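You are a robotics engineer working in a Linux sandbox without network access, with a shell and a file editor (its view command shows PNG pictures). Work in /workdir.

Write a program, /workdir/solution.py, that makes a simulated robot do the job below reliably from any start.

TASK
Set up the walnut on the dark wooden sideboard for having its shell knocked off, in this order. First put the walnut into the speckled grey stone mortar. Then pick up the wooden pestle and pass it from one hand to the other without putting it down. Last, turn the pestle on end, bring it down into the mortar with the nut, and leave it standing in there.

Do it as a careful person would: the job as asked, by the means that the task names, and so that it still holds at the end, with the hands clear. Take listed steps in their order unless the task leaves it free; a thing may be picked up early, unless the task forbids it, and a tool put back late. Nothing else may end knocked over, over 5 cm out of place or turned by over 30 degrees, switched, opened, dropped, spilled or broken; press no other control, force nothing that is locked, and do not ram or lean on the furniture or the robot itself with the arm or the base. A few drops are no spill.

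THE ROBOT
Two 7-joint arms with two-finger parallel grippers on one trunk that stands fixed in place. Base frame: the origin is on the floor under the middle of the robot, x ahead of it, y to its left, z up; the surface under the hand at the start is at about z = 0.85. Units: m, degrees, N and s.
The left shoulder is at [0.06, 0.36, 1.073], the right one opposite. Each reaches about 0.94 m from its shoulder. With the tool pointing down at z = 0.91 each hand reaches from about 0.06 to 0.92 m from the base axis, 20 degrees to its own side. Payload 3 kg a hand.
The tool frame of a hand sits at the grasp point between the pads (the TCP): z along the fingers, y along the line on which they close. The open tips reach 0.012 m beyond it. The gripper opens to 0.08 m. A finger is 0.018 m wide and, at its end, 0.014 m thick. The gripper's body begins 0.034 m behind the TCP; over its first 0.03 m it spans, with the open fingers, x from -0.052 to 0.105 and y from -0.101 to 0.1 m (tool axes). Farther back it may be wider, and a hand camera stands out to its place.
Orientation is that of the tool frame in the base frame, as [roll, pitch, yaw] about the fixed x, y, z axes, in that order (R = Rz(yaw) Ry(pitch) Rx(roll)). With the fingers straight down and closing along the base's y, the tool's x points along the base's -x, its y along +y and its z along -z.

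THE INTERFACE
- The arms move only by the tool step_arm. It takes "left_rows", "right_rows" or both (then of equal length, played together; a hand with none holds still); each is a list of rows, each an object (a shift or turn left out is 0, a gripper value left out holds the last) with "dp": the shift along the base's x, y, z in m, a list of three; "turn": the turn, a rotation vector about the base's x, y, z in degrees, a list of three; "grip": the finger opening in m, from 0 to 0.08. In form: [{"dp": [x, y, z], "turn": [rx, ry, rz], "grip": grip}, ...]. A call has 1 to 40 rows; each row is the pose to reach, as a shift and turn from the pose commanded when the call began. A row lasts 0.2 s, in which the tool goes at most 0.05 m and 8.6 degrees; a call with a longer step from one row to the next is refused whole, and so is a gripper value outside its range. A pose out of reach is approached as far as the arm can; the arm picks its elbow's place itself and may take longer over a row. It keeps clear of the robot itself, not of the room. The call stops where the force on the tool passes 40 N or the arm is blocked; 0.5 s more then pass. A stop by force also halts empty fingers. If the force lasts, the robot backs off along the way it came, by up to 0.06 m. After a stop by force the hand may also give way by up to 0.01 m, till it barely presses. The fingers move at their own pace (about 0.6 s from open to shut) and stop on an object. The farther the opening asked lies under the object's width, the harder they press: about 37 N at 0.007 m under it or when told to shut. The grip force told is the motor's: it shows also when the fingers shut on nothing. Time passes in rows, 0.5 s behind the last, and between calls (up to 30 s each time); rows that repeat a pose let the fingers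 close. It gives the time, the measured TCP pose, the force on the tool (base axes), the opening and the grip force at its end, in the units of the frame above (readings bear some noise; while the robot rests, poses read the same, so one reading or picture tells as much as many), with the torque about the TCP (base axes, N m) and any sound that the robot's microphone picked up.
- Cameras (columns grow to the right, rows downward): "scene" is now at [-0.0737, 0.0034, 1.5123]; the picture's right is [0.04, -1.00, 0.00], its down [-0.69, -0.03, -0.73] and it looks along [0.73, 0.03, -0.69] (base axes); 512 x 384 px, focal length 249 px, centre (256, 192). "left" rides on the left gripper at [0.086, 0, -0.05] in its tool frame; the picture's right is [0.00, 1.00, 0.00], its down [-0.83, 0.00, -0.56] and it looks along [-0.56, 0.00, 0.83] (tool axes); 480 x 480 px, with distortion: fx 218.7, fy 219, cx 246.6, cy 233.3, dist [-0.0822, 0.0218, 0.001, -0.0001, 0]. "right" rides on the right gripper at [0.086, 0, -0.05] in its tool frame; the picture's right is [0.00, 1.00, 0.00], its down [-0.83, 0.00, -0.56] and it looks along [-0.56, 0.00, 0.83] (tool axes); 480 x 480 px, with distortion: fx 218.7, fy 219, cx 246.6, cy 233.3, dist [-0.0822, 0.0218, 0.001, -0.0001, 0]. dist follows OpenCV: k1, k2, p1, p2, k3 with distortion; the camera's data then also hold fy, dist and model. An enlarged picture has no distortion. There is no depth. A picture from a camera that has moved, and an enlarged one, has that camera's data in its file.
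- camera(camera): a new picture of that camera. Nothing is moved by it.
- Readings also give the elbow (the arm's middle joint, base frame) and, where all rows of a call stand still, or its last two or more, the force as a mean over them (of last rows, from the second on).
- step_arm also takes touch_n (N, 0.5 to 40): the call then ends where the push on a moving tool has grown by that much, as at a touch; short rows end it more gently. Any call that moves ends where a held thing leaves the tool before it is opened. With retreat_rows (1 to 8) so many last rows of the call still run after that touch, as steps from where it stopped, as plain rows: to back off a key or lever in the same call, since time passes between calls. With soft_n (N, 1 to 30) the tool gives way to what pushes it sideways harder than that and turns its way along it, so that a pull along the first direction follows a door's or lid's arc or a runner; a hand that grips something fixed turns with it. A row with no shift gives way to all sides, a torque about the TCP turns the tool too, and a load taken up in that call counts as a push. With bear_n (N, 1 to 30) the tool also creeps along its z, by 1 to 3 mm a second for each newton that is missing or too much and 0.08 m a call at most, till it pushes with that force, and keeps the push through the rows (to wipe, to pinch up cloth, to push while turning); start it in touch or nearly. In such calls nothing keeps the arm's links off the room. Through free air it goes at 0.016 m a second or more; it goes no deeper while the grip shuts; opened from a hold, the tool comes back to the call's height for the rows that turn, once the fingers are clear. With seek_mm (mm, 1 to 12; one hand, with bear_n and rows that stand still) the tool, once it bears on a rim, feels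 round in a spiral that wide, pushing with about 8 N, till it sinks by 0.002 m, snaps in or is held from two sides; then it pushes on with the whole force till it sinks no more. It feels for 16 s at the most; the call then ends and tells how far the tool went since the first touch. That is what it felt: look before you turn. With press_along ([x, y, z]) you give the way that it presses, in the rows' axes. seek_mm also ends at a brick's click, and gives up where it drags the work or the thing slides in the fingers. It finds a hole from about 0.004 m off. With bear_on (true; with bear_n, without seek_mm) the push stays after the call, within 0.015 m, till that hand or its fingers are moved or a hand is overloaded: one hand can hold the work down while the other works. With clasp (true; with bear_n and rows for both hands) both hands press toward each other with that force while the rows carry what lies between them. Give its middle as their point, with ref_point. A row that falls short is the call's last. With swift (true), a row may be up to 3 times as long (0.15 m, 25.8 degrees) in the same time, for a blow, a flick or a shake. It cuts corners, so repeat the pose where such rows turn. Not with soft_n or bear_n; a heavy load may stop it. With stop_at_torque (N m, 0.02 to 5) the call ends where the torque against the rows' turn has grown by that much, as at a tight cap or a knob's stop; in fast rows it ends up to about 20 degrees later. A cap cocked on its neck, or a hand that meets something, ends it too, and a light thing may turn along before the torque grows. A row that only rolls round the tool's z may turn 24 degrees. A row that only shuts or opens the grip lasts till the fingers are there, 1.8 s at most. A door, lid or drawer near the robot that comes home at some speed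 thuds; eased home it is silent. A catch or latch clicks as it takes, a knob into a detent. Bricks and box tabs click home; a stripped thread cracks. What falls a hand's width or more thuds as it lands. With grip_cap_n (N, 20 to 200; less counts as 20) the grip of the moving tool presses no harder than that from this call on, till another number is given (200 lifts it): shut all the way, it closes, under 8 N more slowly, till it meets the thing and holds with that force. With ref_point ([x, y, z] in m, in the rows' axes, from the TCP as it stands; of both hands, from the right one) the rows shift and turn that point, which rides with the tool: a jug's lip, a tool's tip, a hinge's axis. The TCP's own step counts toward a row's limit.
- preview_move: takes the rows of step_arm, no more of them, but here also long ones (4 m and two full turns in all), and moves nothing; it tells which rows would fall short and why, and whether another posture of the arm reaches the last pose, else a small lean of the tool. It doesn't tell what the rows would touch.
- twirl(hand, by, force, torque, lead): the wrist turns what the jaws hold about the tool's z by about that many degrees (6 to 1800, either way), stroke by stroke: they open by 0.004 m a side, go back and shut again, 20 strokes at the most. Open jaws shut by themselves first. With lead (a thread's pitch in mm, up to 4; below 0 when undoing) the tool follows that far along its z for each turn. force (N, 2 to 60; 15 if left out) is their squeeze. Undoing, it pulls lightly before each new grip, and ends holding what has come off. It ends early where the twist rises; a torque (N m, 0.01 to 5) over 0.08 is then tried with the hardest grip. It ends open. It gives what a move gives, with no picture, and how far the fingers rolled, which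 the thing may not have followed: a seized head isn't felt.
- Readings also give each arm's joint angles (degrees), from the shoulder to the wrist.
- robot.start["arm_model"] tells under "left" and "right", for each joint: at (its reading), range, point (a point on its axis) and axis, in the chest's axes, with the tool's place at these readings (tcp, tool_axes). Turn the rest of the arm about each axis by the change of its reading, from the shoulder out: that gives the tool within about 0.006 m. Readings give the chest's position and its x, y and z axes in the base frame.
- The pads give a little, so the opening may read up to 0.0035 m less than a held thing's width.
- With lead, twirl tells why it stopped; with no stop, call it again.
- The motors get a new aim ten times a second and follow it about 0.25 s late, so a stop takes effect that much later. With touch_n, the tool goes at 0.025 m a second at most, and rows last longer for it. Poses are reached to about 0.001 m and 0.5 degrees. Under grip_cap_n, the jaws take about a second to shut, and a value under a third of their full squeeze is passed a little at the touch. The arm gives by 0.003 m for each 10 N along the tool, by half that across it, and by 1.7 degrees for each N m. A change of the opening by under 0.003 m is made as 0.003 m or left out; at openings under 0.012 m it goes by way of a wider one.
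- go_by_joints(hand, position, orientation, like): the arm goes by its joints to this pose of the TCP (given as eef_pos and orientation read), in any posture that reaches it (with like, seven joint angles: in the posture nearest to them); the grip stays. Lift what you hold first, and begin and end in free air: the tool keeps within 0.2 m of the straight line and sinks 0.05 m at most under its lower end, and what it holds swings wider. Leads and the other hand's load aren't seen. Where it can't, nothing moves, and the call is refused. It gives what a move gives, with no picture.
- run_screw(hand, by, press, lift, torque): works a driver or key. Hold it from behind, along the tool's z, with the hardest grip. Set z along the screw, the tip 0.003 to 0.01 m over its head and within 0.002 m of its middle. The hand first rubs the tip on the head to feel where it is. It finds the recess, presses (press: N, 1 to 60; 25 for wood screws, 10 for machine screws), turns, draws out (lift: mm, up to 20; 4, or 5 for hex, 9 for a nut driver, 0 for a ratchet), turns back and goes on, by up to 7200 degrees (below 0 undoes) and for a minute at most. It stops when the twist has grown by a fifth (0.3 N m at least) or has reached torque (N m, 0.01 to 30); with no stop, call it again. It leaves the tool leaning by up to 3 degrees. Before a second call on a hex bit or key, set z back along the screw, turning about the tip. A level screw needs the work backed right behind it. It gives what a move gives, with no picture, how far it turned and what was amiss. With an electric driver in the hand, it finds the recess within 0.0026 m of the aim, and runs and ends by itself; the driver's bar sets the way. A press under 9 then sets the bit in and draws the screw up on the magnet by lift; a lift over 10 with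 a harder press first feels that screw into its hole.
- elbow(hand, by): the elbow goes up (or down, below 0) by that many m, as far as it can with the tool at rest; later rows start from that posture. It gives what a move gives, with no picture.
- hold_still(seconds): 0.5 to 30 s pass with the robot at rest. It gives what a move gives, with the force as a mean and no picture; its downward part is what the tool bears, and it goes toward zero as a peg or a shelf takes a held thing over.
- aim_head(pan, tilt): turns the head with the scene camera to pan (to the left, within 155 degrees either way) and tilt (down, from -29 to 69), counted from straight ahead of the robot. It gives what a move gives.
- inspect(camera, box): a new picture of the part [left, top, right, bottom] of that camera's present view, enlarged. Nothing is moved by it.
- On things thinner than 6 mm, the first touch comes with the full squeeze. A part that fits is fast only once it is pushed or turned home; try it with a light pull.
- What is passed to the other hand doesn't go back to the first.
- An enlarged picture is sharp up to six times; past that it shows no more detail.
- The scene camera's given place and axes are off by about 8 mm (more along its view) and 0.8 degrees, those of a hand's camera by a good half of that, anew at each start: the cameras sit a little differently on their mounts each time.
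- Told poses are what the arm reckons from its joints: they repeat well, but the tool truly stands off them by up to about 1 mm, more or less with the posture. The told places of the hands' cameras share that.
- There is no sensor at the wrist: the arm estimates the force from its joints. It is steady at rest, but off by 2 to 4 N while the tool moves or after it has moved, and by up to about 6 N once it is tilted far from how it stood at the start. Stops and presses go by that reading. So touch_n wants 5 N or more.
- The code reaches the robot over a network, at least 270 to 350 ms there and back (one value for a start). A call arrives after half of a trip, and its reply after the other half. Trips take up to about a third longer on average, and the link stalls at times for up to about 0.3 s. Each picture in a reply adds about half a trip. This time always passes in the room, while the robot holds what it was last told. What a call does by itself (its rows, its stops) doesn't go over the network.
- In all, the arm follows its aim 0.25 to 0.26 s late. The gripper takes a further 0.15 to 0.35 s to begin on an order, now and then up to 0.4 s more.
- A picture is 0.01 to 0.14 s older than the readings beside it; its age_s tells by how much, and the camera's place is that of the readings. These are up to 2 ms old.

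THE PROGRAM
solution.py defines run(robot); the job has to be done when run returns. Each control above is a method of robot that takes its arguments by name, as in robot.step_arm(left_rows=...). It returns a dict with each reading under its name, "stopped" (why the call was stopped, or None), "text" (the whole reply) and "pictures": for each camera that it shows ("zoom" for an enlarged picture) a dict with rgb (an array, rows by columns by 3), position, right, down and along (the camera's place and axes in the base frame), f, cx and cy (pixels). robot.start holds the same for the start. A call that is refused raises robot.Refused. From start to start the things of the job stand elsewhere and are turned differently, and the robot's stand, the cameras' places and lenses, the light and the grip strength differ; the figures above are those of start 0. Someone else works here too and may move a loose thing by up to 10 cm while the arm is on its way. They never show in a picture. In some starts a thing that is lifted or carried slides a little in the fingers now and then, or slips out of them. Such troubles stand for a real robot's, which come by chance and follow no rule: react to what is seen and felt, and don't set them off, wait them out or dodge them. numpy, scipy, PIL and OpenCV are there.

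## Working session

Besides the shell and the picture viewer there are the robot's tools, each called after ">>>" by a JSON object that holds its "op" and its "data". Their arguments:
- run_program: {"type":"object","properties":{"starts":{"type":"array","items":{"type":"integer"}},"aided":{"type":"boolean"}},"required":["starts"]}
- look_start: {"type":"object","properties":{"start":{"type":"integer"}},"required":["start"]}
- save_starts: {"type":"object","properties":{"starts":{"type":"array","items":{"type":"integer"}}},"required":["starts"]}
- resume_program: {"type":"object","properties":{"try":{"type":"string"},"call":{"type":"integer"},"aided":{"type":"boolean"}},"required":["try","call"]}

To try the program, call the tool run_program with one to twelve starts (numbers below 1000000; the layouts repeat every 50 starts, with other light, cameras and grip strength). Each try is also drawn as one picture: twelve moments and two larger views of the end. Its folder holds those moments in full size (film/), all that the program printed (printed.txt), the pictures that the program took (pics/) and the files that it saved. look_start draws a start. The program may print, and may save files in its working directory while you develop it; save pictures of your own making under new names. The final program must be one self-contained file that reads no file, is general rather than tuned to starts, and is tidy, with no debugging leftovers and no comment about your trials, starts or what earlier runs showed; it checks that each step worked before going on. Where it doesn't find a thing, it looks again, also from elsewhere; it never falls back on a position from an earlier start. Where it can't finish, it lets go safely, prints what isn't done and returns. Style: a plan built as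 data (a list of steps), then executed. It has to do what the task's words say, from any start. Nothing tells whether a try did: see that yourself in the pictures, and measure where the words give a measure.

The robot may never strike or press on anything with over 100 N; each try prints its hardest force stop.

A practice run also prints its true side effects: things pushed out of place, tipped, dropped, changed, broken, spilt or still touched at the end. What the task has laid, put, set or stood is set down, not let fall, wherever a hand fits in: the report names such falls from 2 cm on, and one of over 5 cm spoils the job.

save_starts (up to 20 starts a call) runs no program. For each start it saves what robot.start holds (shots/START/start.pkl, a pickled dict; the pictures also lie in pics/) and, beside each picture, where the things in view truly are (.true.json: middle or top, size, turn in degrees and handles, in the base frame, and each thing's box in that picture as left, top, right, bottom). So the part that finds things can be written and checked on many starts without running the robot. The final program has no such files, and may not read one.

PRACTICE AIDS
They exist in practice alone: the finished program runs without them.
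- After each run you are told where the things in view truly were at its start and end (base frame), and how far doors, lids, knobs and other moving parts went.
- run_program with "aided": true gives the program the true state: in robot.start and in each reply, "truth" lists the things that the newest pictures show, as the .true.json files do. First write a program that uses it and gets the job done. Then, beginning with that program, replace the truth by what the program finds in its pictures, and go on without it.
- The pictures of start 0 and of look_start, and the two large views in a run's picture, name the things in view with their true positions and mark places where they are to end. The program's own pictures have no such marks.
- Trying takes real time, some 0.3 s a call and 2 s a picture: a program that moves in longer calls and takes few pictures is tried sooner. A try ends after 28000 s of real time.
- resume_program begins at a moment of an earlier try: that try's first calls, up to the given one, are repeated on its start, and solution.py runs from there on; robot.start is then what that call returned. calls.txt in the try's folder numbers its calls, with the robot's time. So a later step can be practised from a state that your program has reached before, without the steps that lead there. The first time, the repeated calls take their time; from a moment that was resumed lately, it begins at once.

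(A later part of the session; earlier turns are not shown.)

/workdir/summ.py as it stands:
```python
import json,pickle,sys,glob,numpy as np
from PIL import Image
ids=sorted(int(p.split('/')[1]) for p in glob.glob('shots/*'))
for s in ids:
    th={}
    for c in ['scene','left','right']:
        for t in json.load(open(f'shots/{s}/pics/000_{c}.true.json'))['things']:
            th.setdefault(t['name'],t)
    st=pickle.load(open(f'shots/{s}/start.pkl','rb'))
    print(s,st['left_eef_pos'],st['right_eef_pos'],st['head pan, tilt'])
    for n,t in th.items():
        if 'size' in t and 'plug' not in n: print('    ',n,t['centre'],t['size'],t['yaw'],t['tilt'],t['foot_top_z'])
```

View /workdir/v/s1.png

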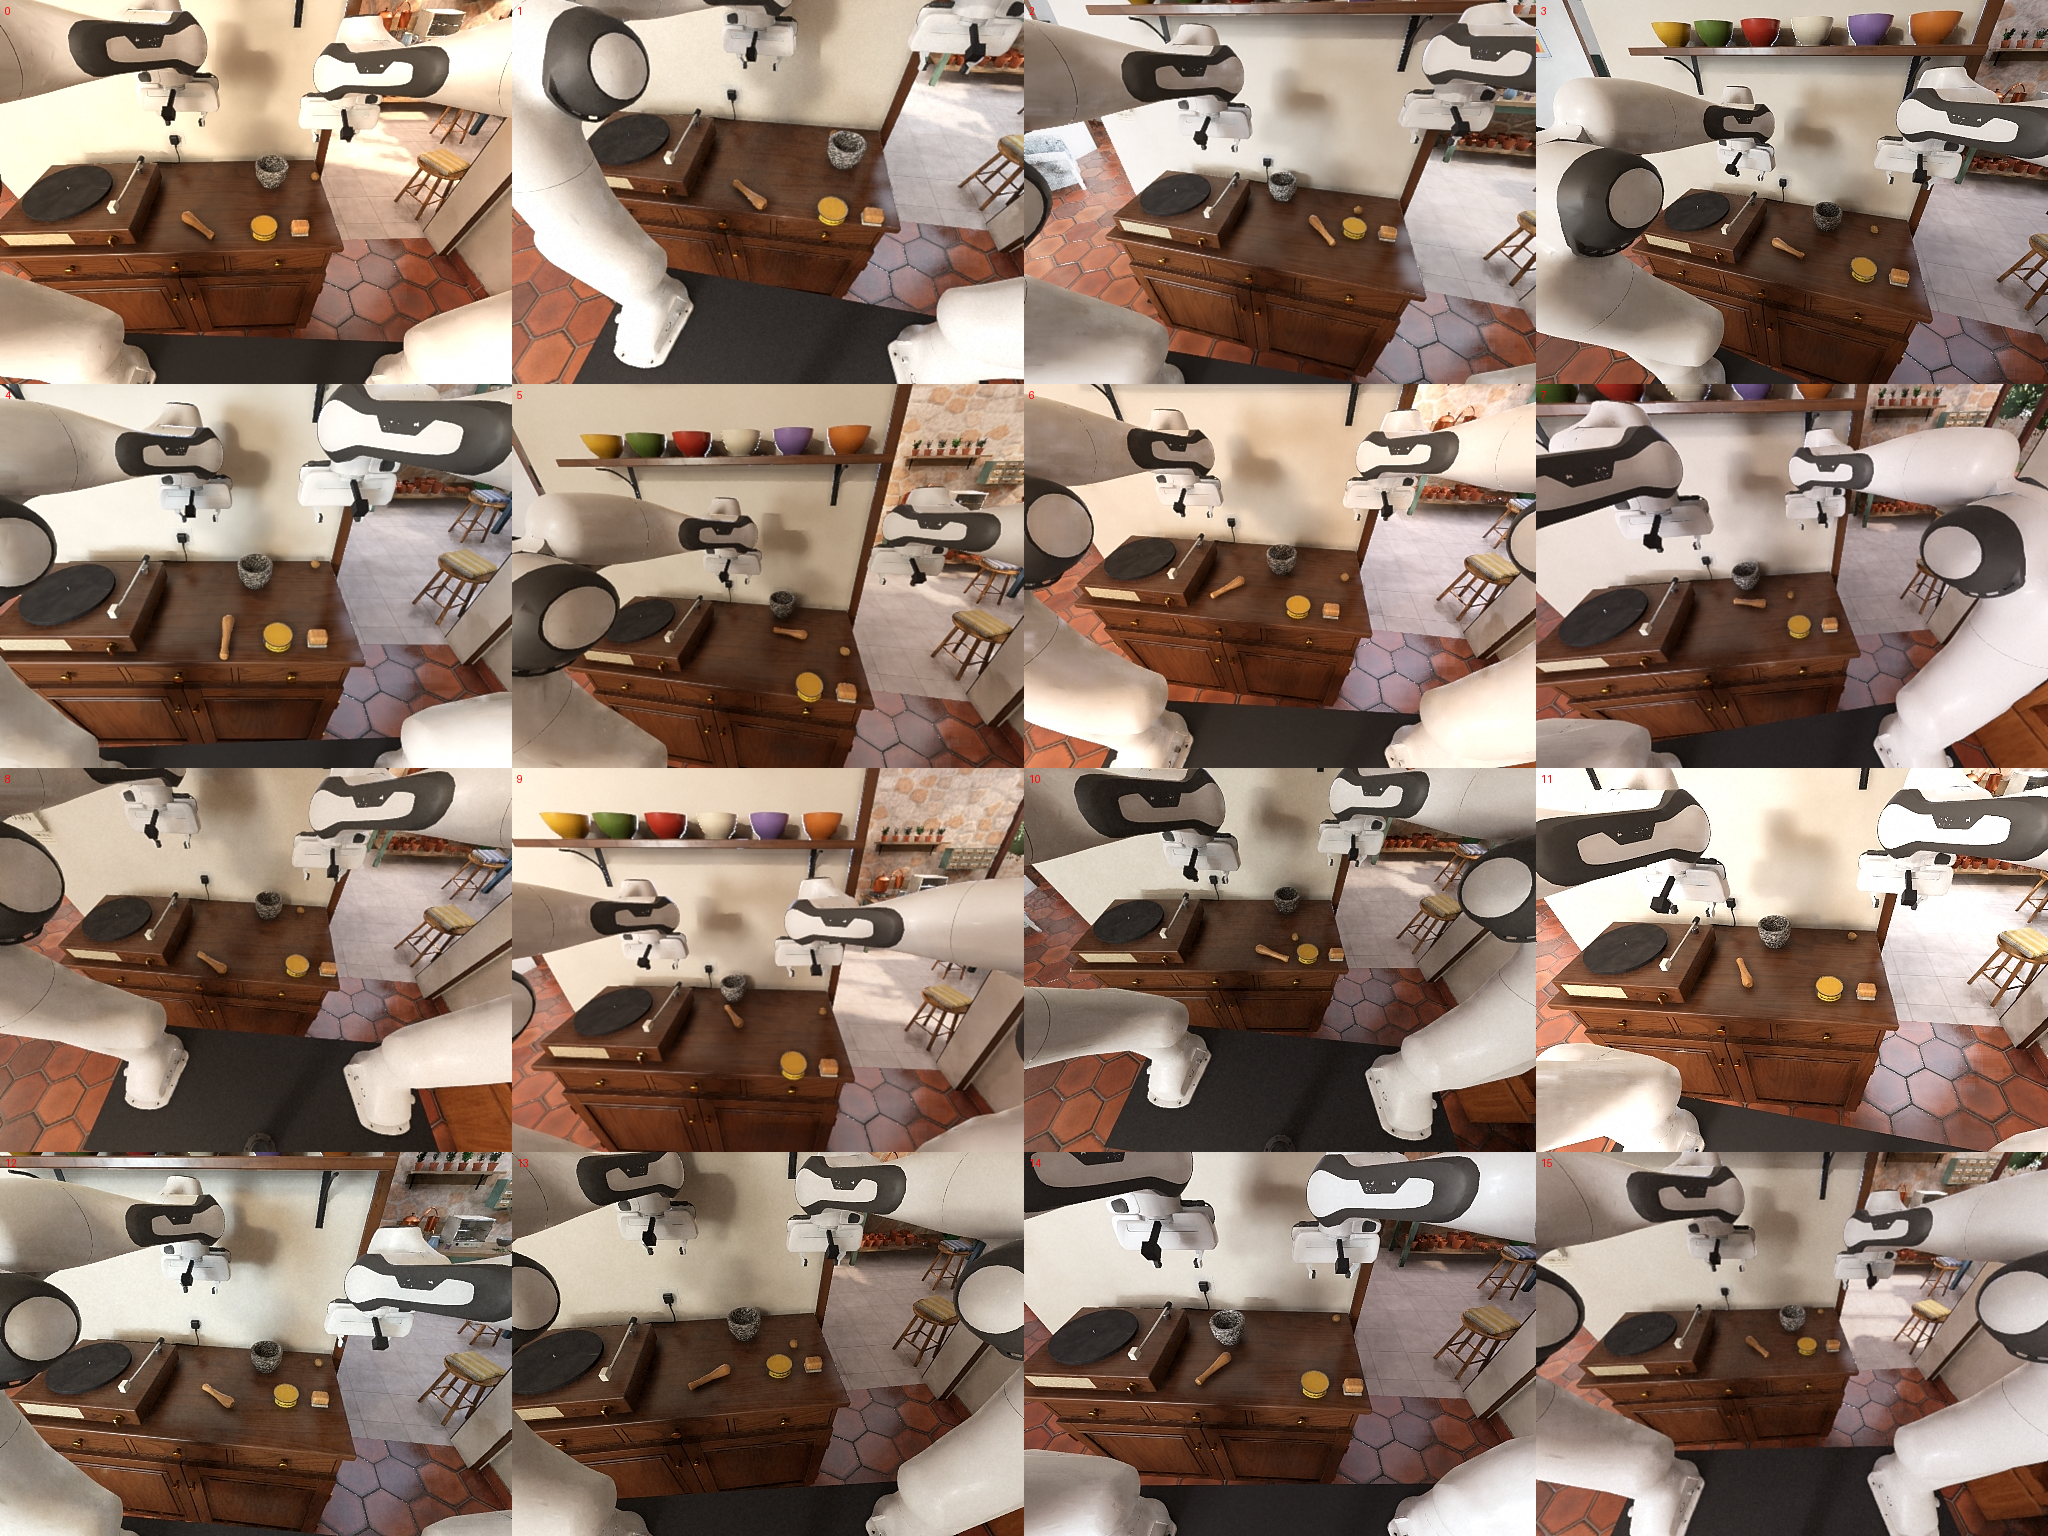

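View /workdir/v/r1.png

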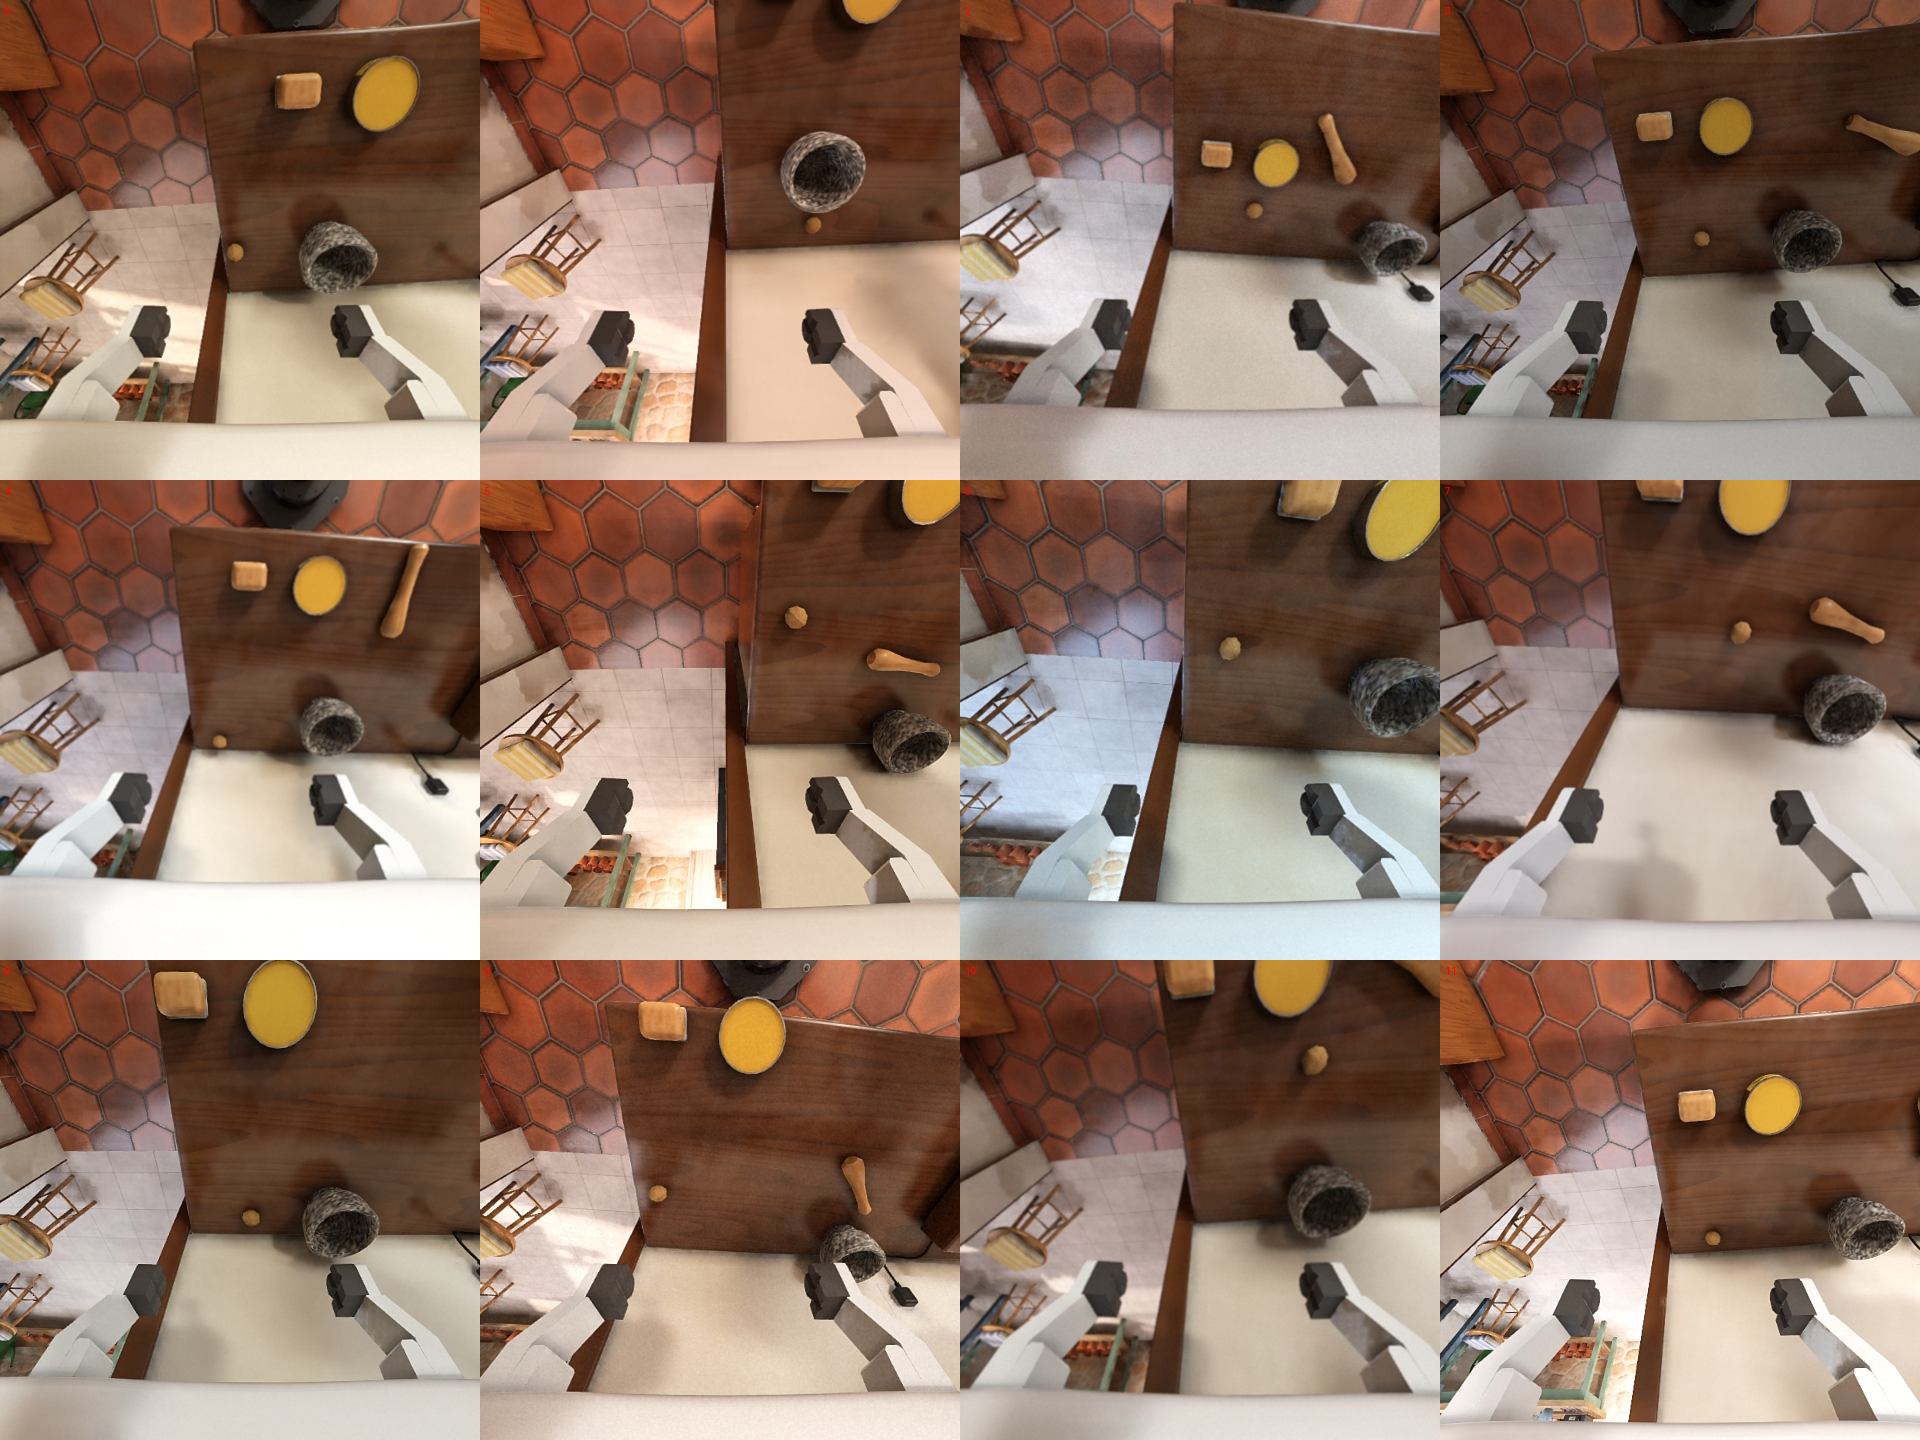

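```bash
cd /workdir; cat > lib0.py <<'E'
import numpy as np
from scipy.spatial.transform import Rotation as Rot
DOWN=np.array([[-1.,0,0],[0,1,0],[0,0,-1]])
def rz(d): return Rot.from_euler('z',d,degrees=True).as_matrix()
def ry(d): return Rot.from_euler('y',d,degrees=True).as_matrix()
def rx(d): return Rot.from_euler('x',d,degrees=True).as_matrix()
class B:
    def __init__(s,robot): s.r=robot; s.st=robot.start; s.truth={}; s.up(robot.start)
    def up(s,rep):
        if 'left_eef_pos' in rep: s.st=rep
        for t in rep.get('truth',[]) or []: s.truth[t['name']]=t
        return rep
    def pose(s,h): return np.array(s.st[h+'_eef_pos']),Rot.from_euler('xyz',s.st[h+'_orientation'],degrees=True).as_matrix()
    def move(s,h,p,R=None,grip=None,step=0.04,**kw):
        p0,R0=s.pose(h); R=R0 if R is None else R
        d=np.array(p)-p0; rv=Rot.from_matrix(R@R0.T).as_rotvec(degrees=True)
        n=int(max(1,np.ceil(np.linalg.norm(d)/step),np.ceil(np.linalg.norm(rv)/7.5)))
        rows=[{'dp':list(d*(i+1)/n),'turn':list(rv*(i+1)/n)} for i in range(n)]
        if grip is not None:
            for r in rows: r['grip']=grip
        rep=s.up(s.r.step_arm(**{h+'_rows':rows},**kw))
        p1,R1=s.pose(h)
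        print('move',h,np.round(p,3),'err',np.round(p1-p,4),round(float(np.degrees(Rot.from_matrix(R@R1.T).magnitude())),2),rep['stopped'],'F',rep[h+'_ft_force'],'open',rep[h+'_opening'],'q',rep[h+'_joint angles'],'t',rep['t'],list(rep['pictures']))
        return rep
    def grip(s,h,g,**kw):
        rep=s.up(s.r.step_arm(**{h+'_rows':[{'grip':g}]},**kw)); print('grip',h,g,rep[h+'_opening'],rep[h+'_gripper_force'],rep['stopped'],rep[h+'_ft_force']); return rep
def proj(pic,P):
    d=np.array(P)-pic['position']; z=d@pic['along']; x=d@pic['right']/z; y=d@pic['down']/z
    k=pic.get('dist',np.zeros(5)); r2=x*x+y*y; g=1+k[0]*r2+k[1]*r2*r2
    return pic['cx']+pic['f']*x*g, pic['cy']+pic.get('fy',pic['f'])*y*g
def zoom(b,cam,P,half):
    pic=b.up(b.r.camera(camera=cam))['pictures'][cam]; u,v=proj(pic,P); H,W=pic['rgb'].shape[:2]
    return b.up(b.r.inspect(camera=cam,box=[int(max(0,u-half)),int(max(0,v-half)),int(min(W,u+half)),int(min(H,v+half))]))
E
cat lib0.py > solution.py; cat >> solution.py <<'E'
def run(robot):
    b=B(robot)
    M=np.array(b.truth['mortar']['centre']); P=np.array(b.truth['boxwood pestle']['centre']); W=np.array(b.truth['walnut']['centre'])
    rep=zoom(b,'scene',M,42); print(rep['text']); print({k:(v if k!='rgb' else v.shape) for k,v in rep['pictures']['zoom'].items()})
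    zoom(b,'scene',b.pose('left')[0]+[0,0,0.06],60)
    zoom(b,'scene',b.pose('right')[0]+[0,0,0.06],60)
    rep=b.move('left',[P[0]+0.05,P[1],1.02],DOWN); print(rep['text'])
    zoom(b,'left',P,110)
    b.move('left',[0.5,0.22,1.12],DOWN)
    b.move('right',[M[0]+0.03,M[1]-0.01,1.03],DOWN)
    zoom(b,'right',M+[0,0,0.02],110)
    b.move('right',[0.55,-0.15,1.12],DOWN)
    # side views of the left hand
    b.move('left',[0.42,0.1,1.15],rz(-90)@DOWN)
    b.move('right',[0.45,-0.2,1.2],rx(80)@rz(90)@DOWN)
    b.up(robot.camera(camera='right'))
    zoom(b,'scene',b.pose('left')[0]+[0,0,0.06],80)
    zoom(b,'scene',b.pose('right')[0]+[0,-0.06,0],80)
    print(robot.preview_move(right_rows=[{'dp':[0.5,0.3,0]}]))
E
```

```text
(no output)
```

>>> {"op": "run_program", "data": {"starts": [0], "aided": true}}

```text
start 0: the program ran to its end; ended at 24 s after 22 calls; force stops 0; side effects: none; picture: runs/003_start0/film.png
truly, at the start (base frame, m): walnut middle [0.741, -0.219, 0.865], turned 8.0 degrees; mortar middle [0.718, -0.035, 0.895], turned -5.0 degrees; boxwood pestle middle [0.463, 0.218, 0.866], turned 52.0 degrees; felt polishing block middle [0.458, -0.127, 0.872], turned -86.0 degrees; tone arm middle [0.557, 0.464, 0.969], turned to 0.0 degrees (shut 0.0, open 48.0); beeswax tin middle [0.461, -0.006, 0.865], turned -86.0 degrees; record player plug middle [0.849, 0.379, 0.97], turned -86.0 degrees; record player knob middle [0.372, 0.46, 0.896], turned to 0.0 degrees (shut 0.0, open 90.0)
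truly, at the end (base frame, m): walnut middle [0.741, -0.219, 0.865], turned 8.0 degrees; mortar middle [0.718, -0.035, 0.895], turned -5.0 degrees; boxwood pestle middle [0.463, 0.218, 0.866], turned 52.0 degrees; beeswax tin middle [0.461, -0.006, 0.865], turned -86.0 degrees; felt polishing block middle [0.458, -0.127, 0.872], turned -86.0 degrees; tone arm middle [0.557, 0.464, 0.969], turned to 0.0 degrees (shut 0.0, open 48.0); record player knob middle [0.372, 0.46, 0.896], turned to 0.0 degrees (shut 0.0, open 90.0)
truly, parts that move: tone arm turns from 0 (shut) to 48 (open) degrees: 0 at the start, 0 to 0 on the way, 0 at the end; record player knob turns from 0 (shut) to 90 (open) degrees: 0 at the start, 0 to 0 on the way, 0 at the end; middle sideboard drawer slides from 0 (shut) to 316 (open) mm: 0 at the start, 0 to 0 on the way, 0 at the end; right sideboard drawer slides from 0 (shut) to 316 (open) mm: 0 at the start, 0 to 0 on the way, 0 at the end
18.3]
right_elbow: [0.0929, -0.3452, 1.3982]
left joints allow a turn about the tool's z of: [230.0, -100.0]
chest position: [-0.0003, 0.0001, 1.073]
chest axes: [[1.0, 0.0, 0.0001], [0.0, 1.0, 0.0], [-0.0001, 0.0, 1.0]]
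head pan, tilt: [2.2, 43.3]
move left [0.5  0.22 1.12] err [0.0003 0.0004 0.0008] 0.0 None F [1.2, -0.4, 0.4] open 0.08 q [10.1, -17.0, 6.8, 129.5, 2.1, 67.3, 15.8] t 7.0 []
move right [ 0.748 -0.045  1.03 ] err [ 0.     -0.0001  0.0006] 0.1 None F [-1.3, -0.2, 0.7] open 0.08 q [20.6, 43.4, 6.7, 60.2, -4.7, 76.7, 26.6] t 9.4 []
move right [ 0.55 -0.15  1.12] err [ 0.0005  0.0011 -0.0014] 0.0 None F [-0.9, 0.9, 0.7] open 0.08 q [15.8, -4.2, 7.3, 116.3, 0.6, 67.8, 22.8] t 13.4 []
move left [0.42 0.1  1.15] err [-0.0002 -0.0001 -0.0007] 0.2 None F [0.5, 1.5, 0.3] open 0.08 q [28.8, -21.0, 6.2, 129.0, 2.2, 71.7, -56.0] t 16.6 []
move right [ 0.45 -0.2   1.2 ] err [-0.0005 -0.0009  0.0004] 0.24 None F [0.9, -0.7, 1.4] open 0.08 q [52.2, -41.5, -47.4, 146.7, 58.6, 61.9, -110.3] t 21.4 []
{'stopped': None, 'text': 'right hand would fall short: row 1 (row 1: the arm is stretched; short by 0.143 m and 0.0 degrees; no clear posture reaches the last pose from here)', 'right hand would fall short': 'row 1 (row 1: the arm is stretched; short by 0.143 m and 0.0 degrees; no clear posture reaches the last pose from here)', 'truth': [{'name': 'walnut', 'centre': [0.741, -0.219, 0.865], 'size': [0.035, 0.035, 0.031], 'yaw': 8.0, 'tilt': 0, 'foot_top_z': [0.85, 0.881]}, {'name': 'mortar', 'centre': [0.718, -0.035, 0.895], 'size': [0.13, 0.127, 0.09], 'yaw': -5.0, 'tilt': 0, 'foot_top_z': [0.85, 0.94]}, {'name': 'boxwood pestle', 'centre': [0.463, 0.218, 0.866], 'size': [0.148, 0.036, 0.036], 'yaw': 52.0, 'tilt': 2, 'foot_top_z': [0.845, 0.887]}, {'name': 'beeswax tin', 'centre': [0.461, -0.006, 0.865], 'size': [0.09, 0.09, 0.03], 'yaw': -86.0, 'tilt': 0, 'foot_top_z': [0.85, 0.88]}, {'name': 'felt polishing block', 'centre': [0.458, -0.127, 0.872], 'size': [0.056, 0.04, 0.045], 'yaw': -86.0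, 'tilt': 0, 'foot_top_z': [0.85, 0.895]}, {'name': 'tone arm', 'centre': [0.557, 0.464, 0.969], 'handles': [[0.442, 0.459, 0.974]], 'moves': 'turns', 'axis': [0.0, 0.0, -1.0], 'pivot': [0.662, 0.468, 0.96], 'now': 0.0, 'shut_open': [0.0, 48.0]}, {'name': 'record player knob', 'centre': [0.372, 0.46, 0.896], 'handles': [[0.365, 0.46, 0.896]], 'moves': 'turns', 'axis': [1.0, 0.06, 0.0], 'pivot': [0.382, 0.461, 0.896], 'now': 0.0, 'shut_open': [0.0, 90.0]}], 'pictures': {}}
```

```bash
cd /workdir; ls runs runs/003_start0 runs/003_start0/pics; head -c 3000 runs/003_start0/printed.txt; cat runs/003_start0/calls.txt | cut -c1-200
```

```text
runs:
003_start0

runs/003_start0:
calls.txt
film
film.png
pics
printed.txt
solution.py

runs/003_start0/pics:
000_left.json
000_left.png
000_right.json
000_right.png
000_scene.json
000_scene.png
001_scene.json
001_scene.png
002_zoom.json
002_zoom.png
003_scene.json
003_scene.png
004_zoom.json
004_zoom.png
005_scene.json
005_scene.png
006_zoom.json
006_zoom.png
008_left.json
008_left.png
009_zoom.json
009_zoom.png
013_right.json
013_right.png
014_zoom.json
014_zoom.png
019_right.json
019_right.png
021_scene.json
021_scene.png
022_zoom.json
022_zoom.png
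023_scene.json
023_scene.png
024_zoom.json
024_zoom.png
4.57 times; it has an f, cx and cy of its own
{'position': array([-0.0737,  0.0034,  1.5123]), 'right': array([ 0.0376, -0.9993,  0.    ]), 'down': array([-0.6851, -0.0258, -0.728 ]), 'along': array([ 0.7275,  0.0274, -0.6856]), 'f': 1138.5, 'cx': 178.3, 'cy': 297.1, 'age_s': 0.1, 'rgb': (384, 512, 3)}
move left [0.513 0.218 1.02 ] err [-0.0004  0.0002 -0.0003] 0.0 None F [-1.3, 0.0, 1.3] open 0.08 q [10.1, -8.9, 7.2, 136.8, 1.4, 52.0, 16.3] t 4.6 []
t: 4.6
left_eef_pos: [0.5126, 0.2182, 1.0197]
left_orientation: [-180.0, 0.0, -180.0]
left_ft_force: [-1.3, 0.0, 1.3]
left_torque: [0.11, -0.16, 0.08]
left_opening: 0.08
left_gripper_force: 0.0
left_joint angles: [10.1, -8.9, 7.2, 136.8, 1.4, 52.0, 16.3]
left_elbow: [0.09, 0.3439, 1.3981]
right_eef_pos: [0.5476, -0.1929, 1.1631]
right_orientation: [-180.0, 0.0, 180.0]
right_ft_force: [-0.1, 0.1, 0.2]
right_torque: [0.05, 0.03, -0.02]
right_opening: 0.08
right_gripper_force: 0.1
right_joint angles: [13.8, -8.4, 4.8, 114.5, 0.8, 73.8, 18.3]
right_elbow: [0.0929, -0.3452, 1.3982]
left joints allow a turn about the tool's z of: [230.0, -100.0]
chest position: [-0.0003, 0.0001, 1.073]
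chest axes: [[1.0, 0.0, 0.0001], [0.0, 1.0, 0.0], [-0.0001, 0.0, 1.0]]
head pan, tilt: [2.2, 43.3]
move left [0.5  0.22 1.12] err [0.0003 0.0004 0.0008] 0.0 None F [1.2, -0.4, 0.4] open 0.08 q [10.1, -17.0, 6.8, 129.5, 2.1, 67.3, 15.8] t 7.0 []
move right [ 0.748 -0.045  1.03 ] err [ 0.     -0.0001  0.0006] 0.1 None F [-1.3, -0.2, 0.7] open 0.08 q [20.6, 43.4, 6.7, 60.2, -4.7, 76.7, 26.6] t 9.4 []
move right [ 0.55 -0.15  1.12] err [ 0.0005  0.0011 -0.0014] 0.0 None F [-0.9, 0.9, 0.7] open 0.08 q [15.8, -4.2, 7.3, 116.3, 0.6, 67.8, 22.8] t 13.4 []
move left [0.42 0.1  1.15] err [-0.0002 -0.0001 -0.0007] 0.2 None F [0.5, 1.5, 0.3] open 0.08 q [28.8, -21.0, 6.2, 129.0, 2.2, 71.7, -56.0] t 16.6 []
move right [ 0.45 -0.2   1.2 ] err [-0.0005 -0.0009  0.0004] 0.24 None F [0.9, -0.7, 1.4] open 0.08 q [52.2, -41.5, -47.4, 146.7, 58.6, 61.9, -110.3] t 21.4 []
{'stopped': None, 'text': 'right hand would fall short: row 1 (row 1: the arm is stretched; short by 0.143 m and 0.0 degrees; no clear posture reaches the last pose from here)', 'right hand would fall short': 'row 1 (row 1: the arm is stretched; short by 0.143 m and 0.0 degrees; no clear posture reaches the last pose from here)', 'truth': [{'name': 'walnut', 'centre': [0.741, -0.219, 0.865], 'size': [0.035, 0.035, 0.031], 'yaw': 8.0, 'tilt': 0, 'foot_top_z': [0.85, 0.881]}, {'name': 'mortar', 'centre': [0.718, -0.035, 0.895], 'size': [0.13, 0.127, 0.09], 'yaw': -5.0, 'tilt': 0, 'foot_top_z': [0.85, 0.94]}, {'name': 'boxwood pestle', 'centre': [0.463, 0.218, 0.866], 'size': [0.148, 0.036, 0.036], 'yaw': 52.0, 'tilt': 2, 'foot_top_z': [0.845, 0.887]}, {'name': 'beeswax tin', 'centre': [0.461, -0.006, 0.865], 'size': [0.09, 0.09, 0.03], 'yaw': -86.0, 'tilt': 0, 'foot_top_z': [0.85, 0.88]}, {'name': 'felt polishing block', 'centre':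 [0.458, -0.127, 0.872], 'size': [0.056, 0.04, 0.01 0.2 s camera
2 0.7 s inspect
3 1.1 s camera
4 1.6 s inspect
5 2.1 s camera
6 2.6 s inspect
7 4.6 s step_arm
8 4.9 s camera
9 5.4 s inspect
10 7.0 s step_arm
11 9.4 s step_arm
12 9.8 s camera
13 10.3 s inspect
14 13.4 s step_arm
15 16.6 s step_arm
16 21.4 s step_arm
17 21.7 s camera
18 22.2 s camera
19 22.7 s inspect
20 23.2 s camera
21 23.7 s inspect
22 24.2 s preview_move
```

```bash
cd /workdir; cat > m.py <<'E'
import sys
from PIL import Image,ImageDraw
out=sys.argv[1]; nc=int(sys.argv[2]); fs=sys.argv[3:]
ims=[Image.open(f).convert('RGB') for f in fs]
w=max(i.width for i in ims); h=max(i.height for i in ims); nr=(len(ims)+nc-1)//nc
M=Image.new('RGB',(w*nc,h*nr))
for i,I in enumerate(ims):
    ImageDraw.Draw(I).text((5,5),'/'.join(fs[i].split('/')[-3::2]),fill=(255,0,0)); M.paste(I,((i%nc)*w,(i//nc)*h))
M.save(out,quality=90)
E
p=runs/003_start0/pics; python3 m.py v/a.jpg 3 $p/002_zoom.png $p/004_zoom.png $p/009_zoom.png $p/013_right.png $p/014_zoom.png $p/019_right.png $p/021_scene.png $p/022_zoom.png $p/024_zoom.png
```

```text
(no output)
```

View /workdir/v/a.jpg

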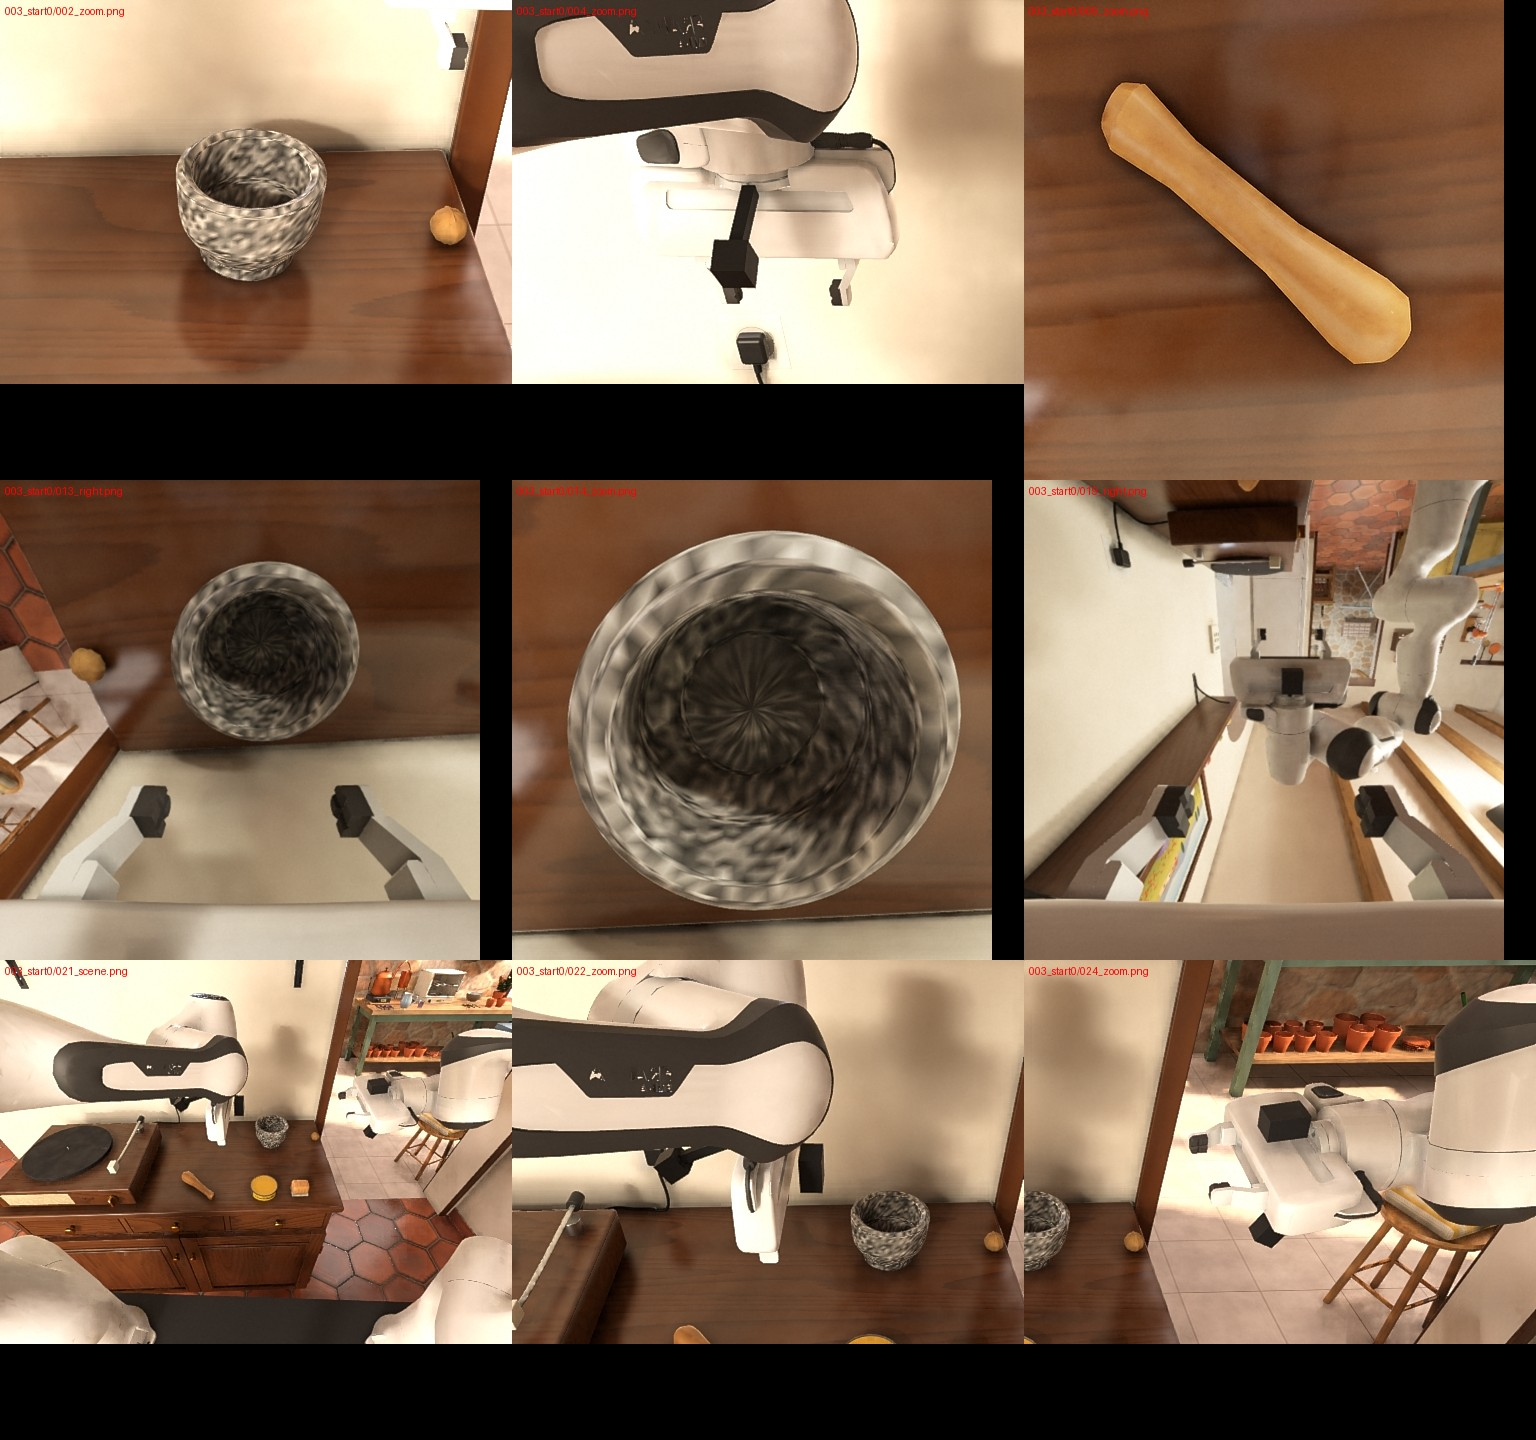

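```bash
cd /workdir
cat > dv.py <<'E'
import json,numpy as np,cv2
def load(p):
    d=json.load(open(p+'.json')); d={k:(np.array(v) if isinstance(v,list) else v) for k,v in d.items()}
    d['rgb']=cv2.imread(p+'.png')[:,:,::-1].copy(); return d
def proj(pic,P):
    d=np.array(P,float)-pic['position']; z=d@pic['along']; x=d@pic['right']/z; y=d@pic['down']/z
    k=pic.get('dist',np.zeros(5)); r2=x*x+y*y; g=1+k[0]*r2+k[1]*r2*r2
    return np.stack([pic['cx']+pic['f']*x*g, pic['cy']+pic.get('fy',pic['f'])*y*g],-1)
def rect(pic,o,a,b,n,res):
    i,j=np.mgrid[0:n[1],0:n[0]]; P=np.array(o)+((j-n[0]/2)*res)[...,None]*np.array(a)+((i-n[1]/2)*res)[...,None]*np.array(b)
    uv=proj(pic,P).astype(np.float32); return cv2.remap(pic['rgb'],uv[...,0],uv[...,1],cv2.INTER_LINEAR)
E
python3 - <<'E'
from dv import *
p=load('runs/003_start0/pics/009_zoom'); a=np.radians(52)
im=rect(p,[0.463,0.218,0.866],[np.cos(a),np.sin(a),0],[np.sin(a),-np.cos(a),0],(900,300),0.0002)
m=(im[...,0]>160)&(im[...,1]>105)
for j in range(50,860,20):
    r=np.nonzero(m[:,j])[0]
    if len(r): print(round((j-450)*.2),round((r.max()-r.min()+1)*.2,1),round(((r.max()+r.min())/2-150)*.2,1),end=' | ')
c=np.nonzero(m.any(0))[0]; print((c.min()-450)*.2,(c.max()-450)*.2)
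p=load('runs/003_start0/pics/014_zoom'); print(p['position'])
q=load('runs/003_start0/pics/002_zoom')
outs=[]
for z in (0.94,0.87):
    i2=rect(p,[0.718,-0.035,z],[0,1,0],[1,0,0],(450,450),0.0004)
    for r in (0.02,0.03,0.04,0.05,0.06,0.065): cv2.circle(i2,(225,225),int(r/0.0004),(255,0,0),1)
    outs.append(i2)
i3=rect(q,[0.718,-0.035,0.94],[0,-1,0],[-1,0,0],(450,450),0.0004)
for r in (0.05,0.065): cv2.circle(i3,(225,225),int(r/0.0004),(255,0,0),1)
cv2.imwrite('v/a.jpg',np.vstack([np.hstack([im,np.zeros((300,450,3),np.uint8)]),np.hstack(outs+[i3])])[:,:,::-1])
E
```

```text
-76 9.2 -6.1 | -72 20.6 -5.2 | -68 25.0 -5.4 | -64 24.2 -5.4 | -60 23.0 -5.4 | -56 22.2 -5.4 | -52 21.2 -5.5 | -48 20.0 -5.5 | -44 19.6 -5.5 | -40 19.8 -5.6 | -36 20.2 -5.6 | -32 20.6 -5.6 | -28 20.8 -5.7 | -24 21.2 -5.7 | -20 21.6 -5.7 | -16 22.0 -5.7 | -12 22.2 -5.8 | -8 22.6 -5.8 | -4 23.0 -5.8 | 0 23.4 -5.8 | 4 23.6 -5.9 | 8 24.8 -5.9 | 12 26.2 -6.0 | 16 27.4 -6.0 | 20 28.6 -6.0 | 24 29.8 -6.0 | 28 31.2 -6.1 | 32 32.4 -6.1 | 36 33.8 -6.2 | 40 35.0 -6.2 | 44 36.2 -6.2 | 48 37.6 -6.3 | 52 38.2 -6.2 | 56 38.2 -6.2 | 60 38.0 -6.3 | 64 37.6 -5.9 | 68 32.8 -5.3 | 72 26.2 -5.6 | 76 18.2 -5.4 | -76.60000000000001 89.80000000000001
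[ 0.6623 -0.0449  1.0798]
```

View /workdir/v/a.jpg

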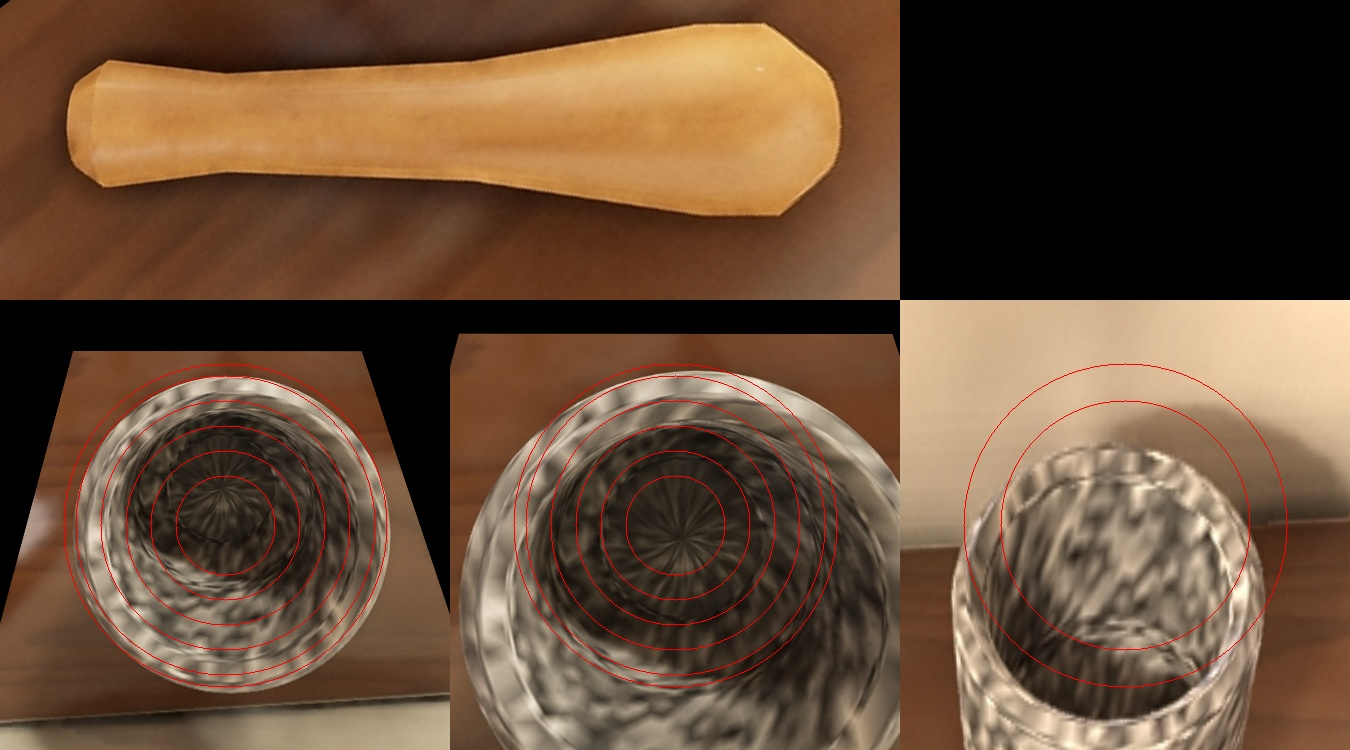

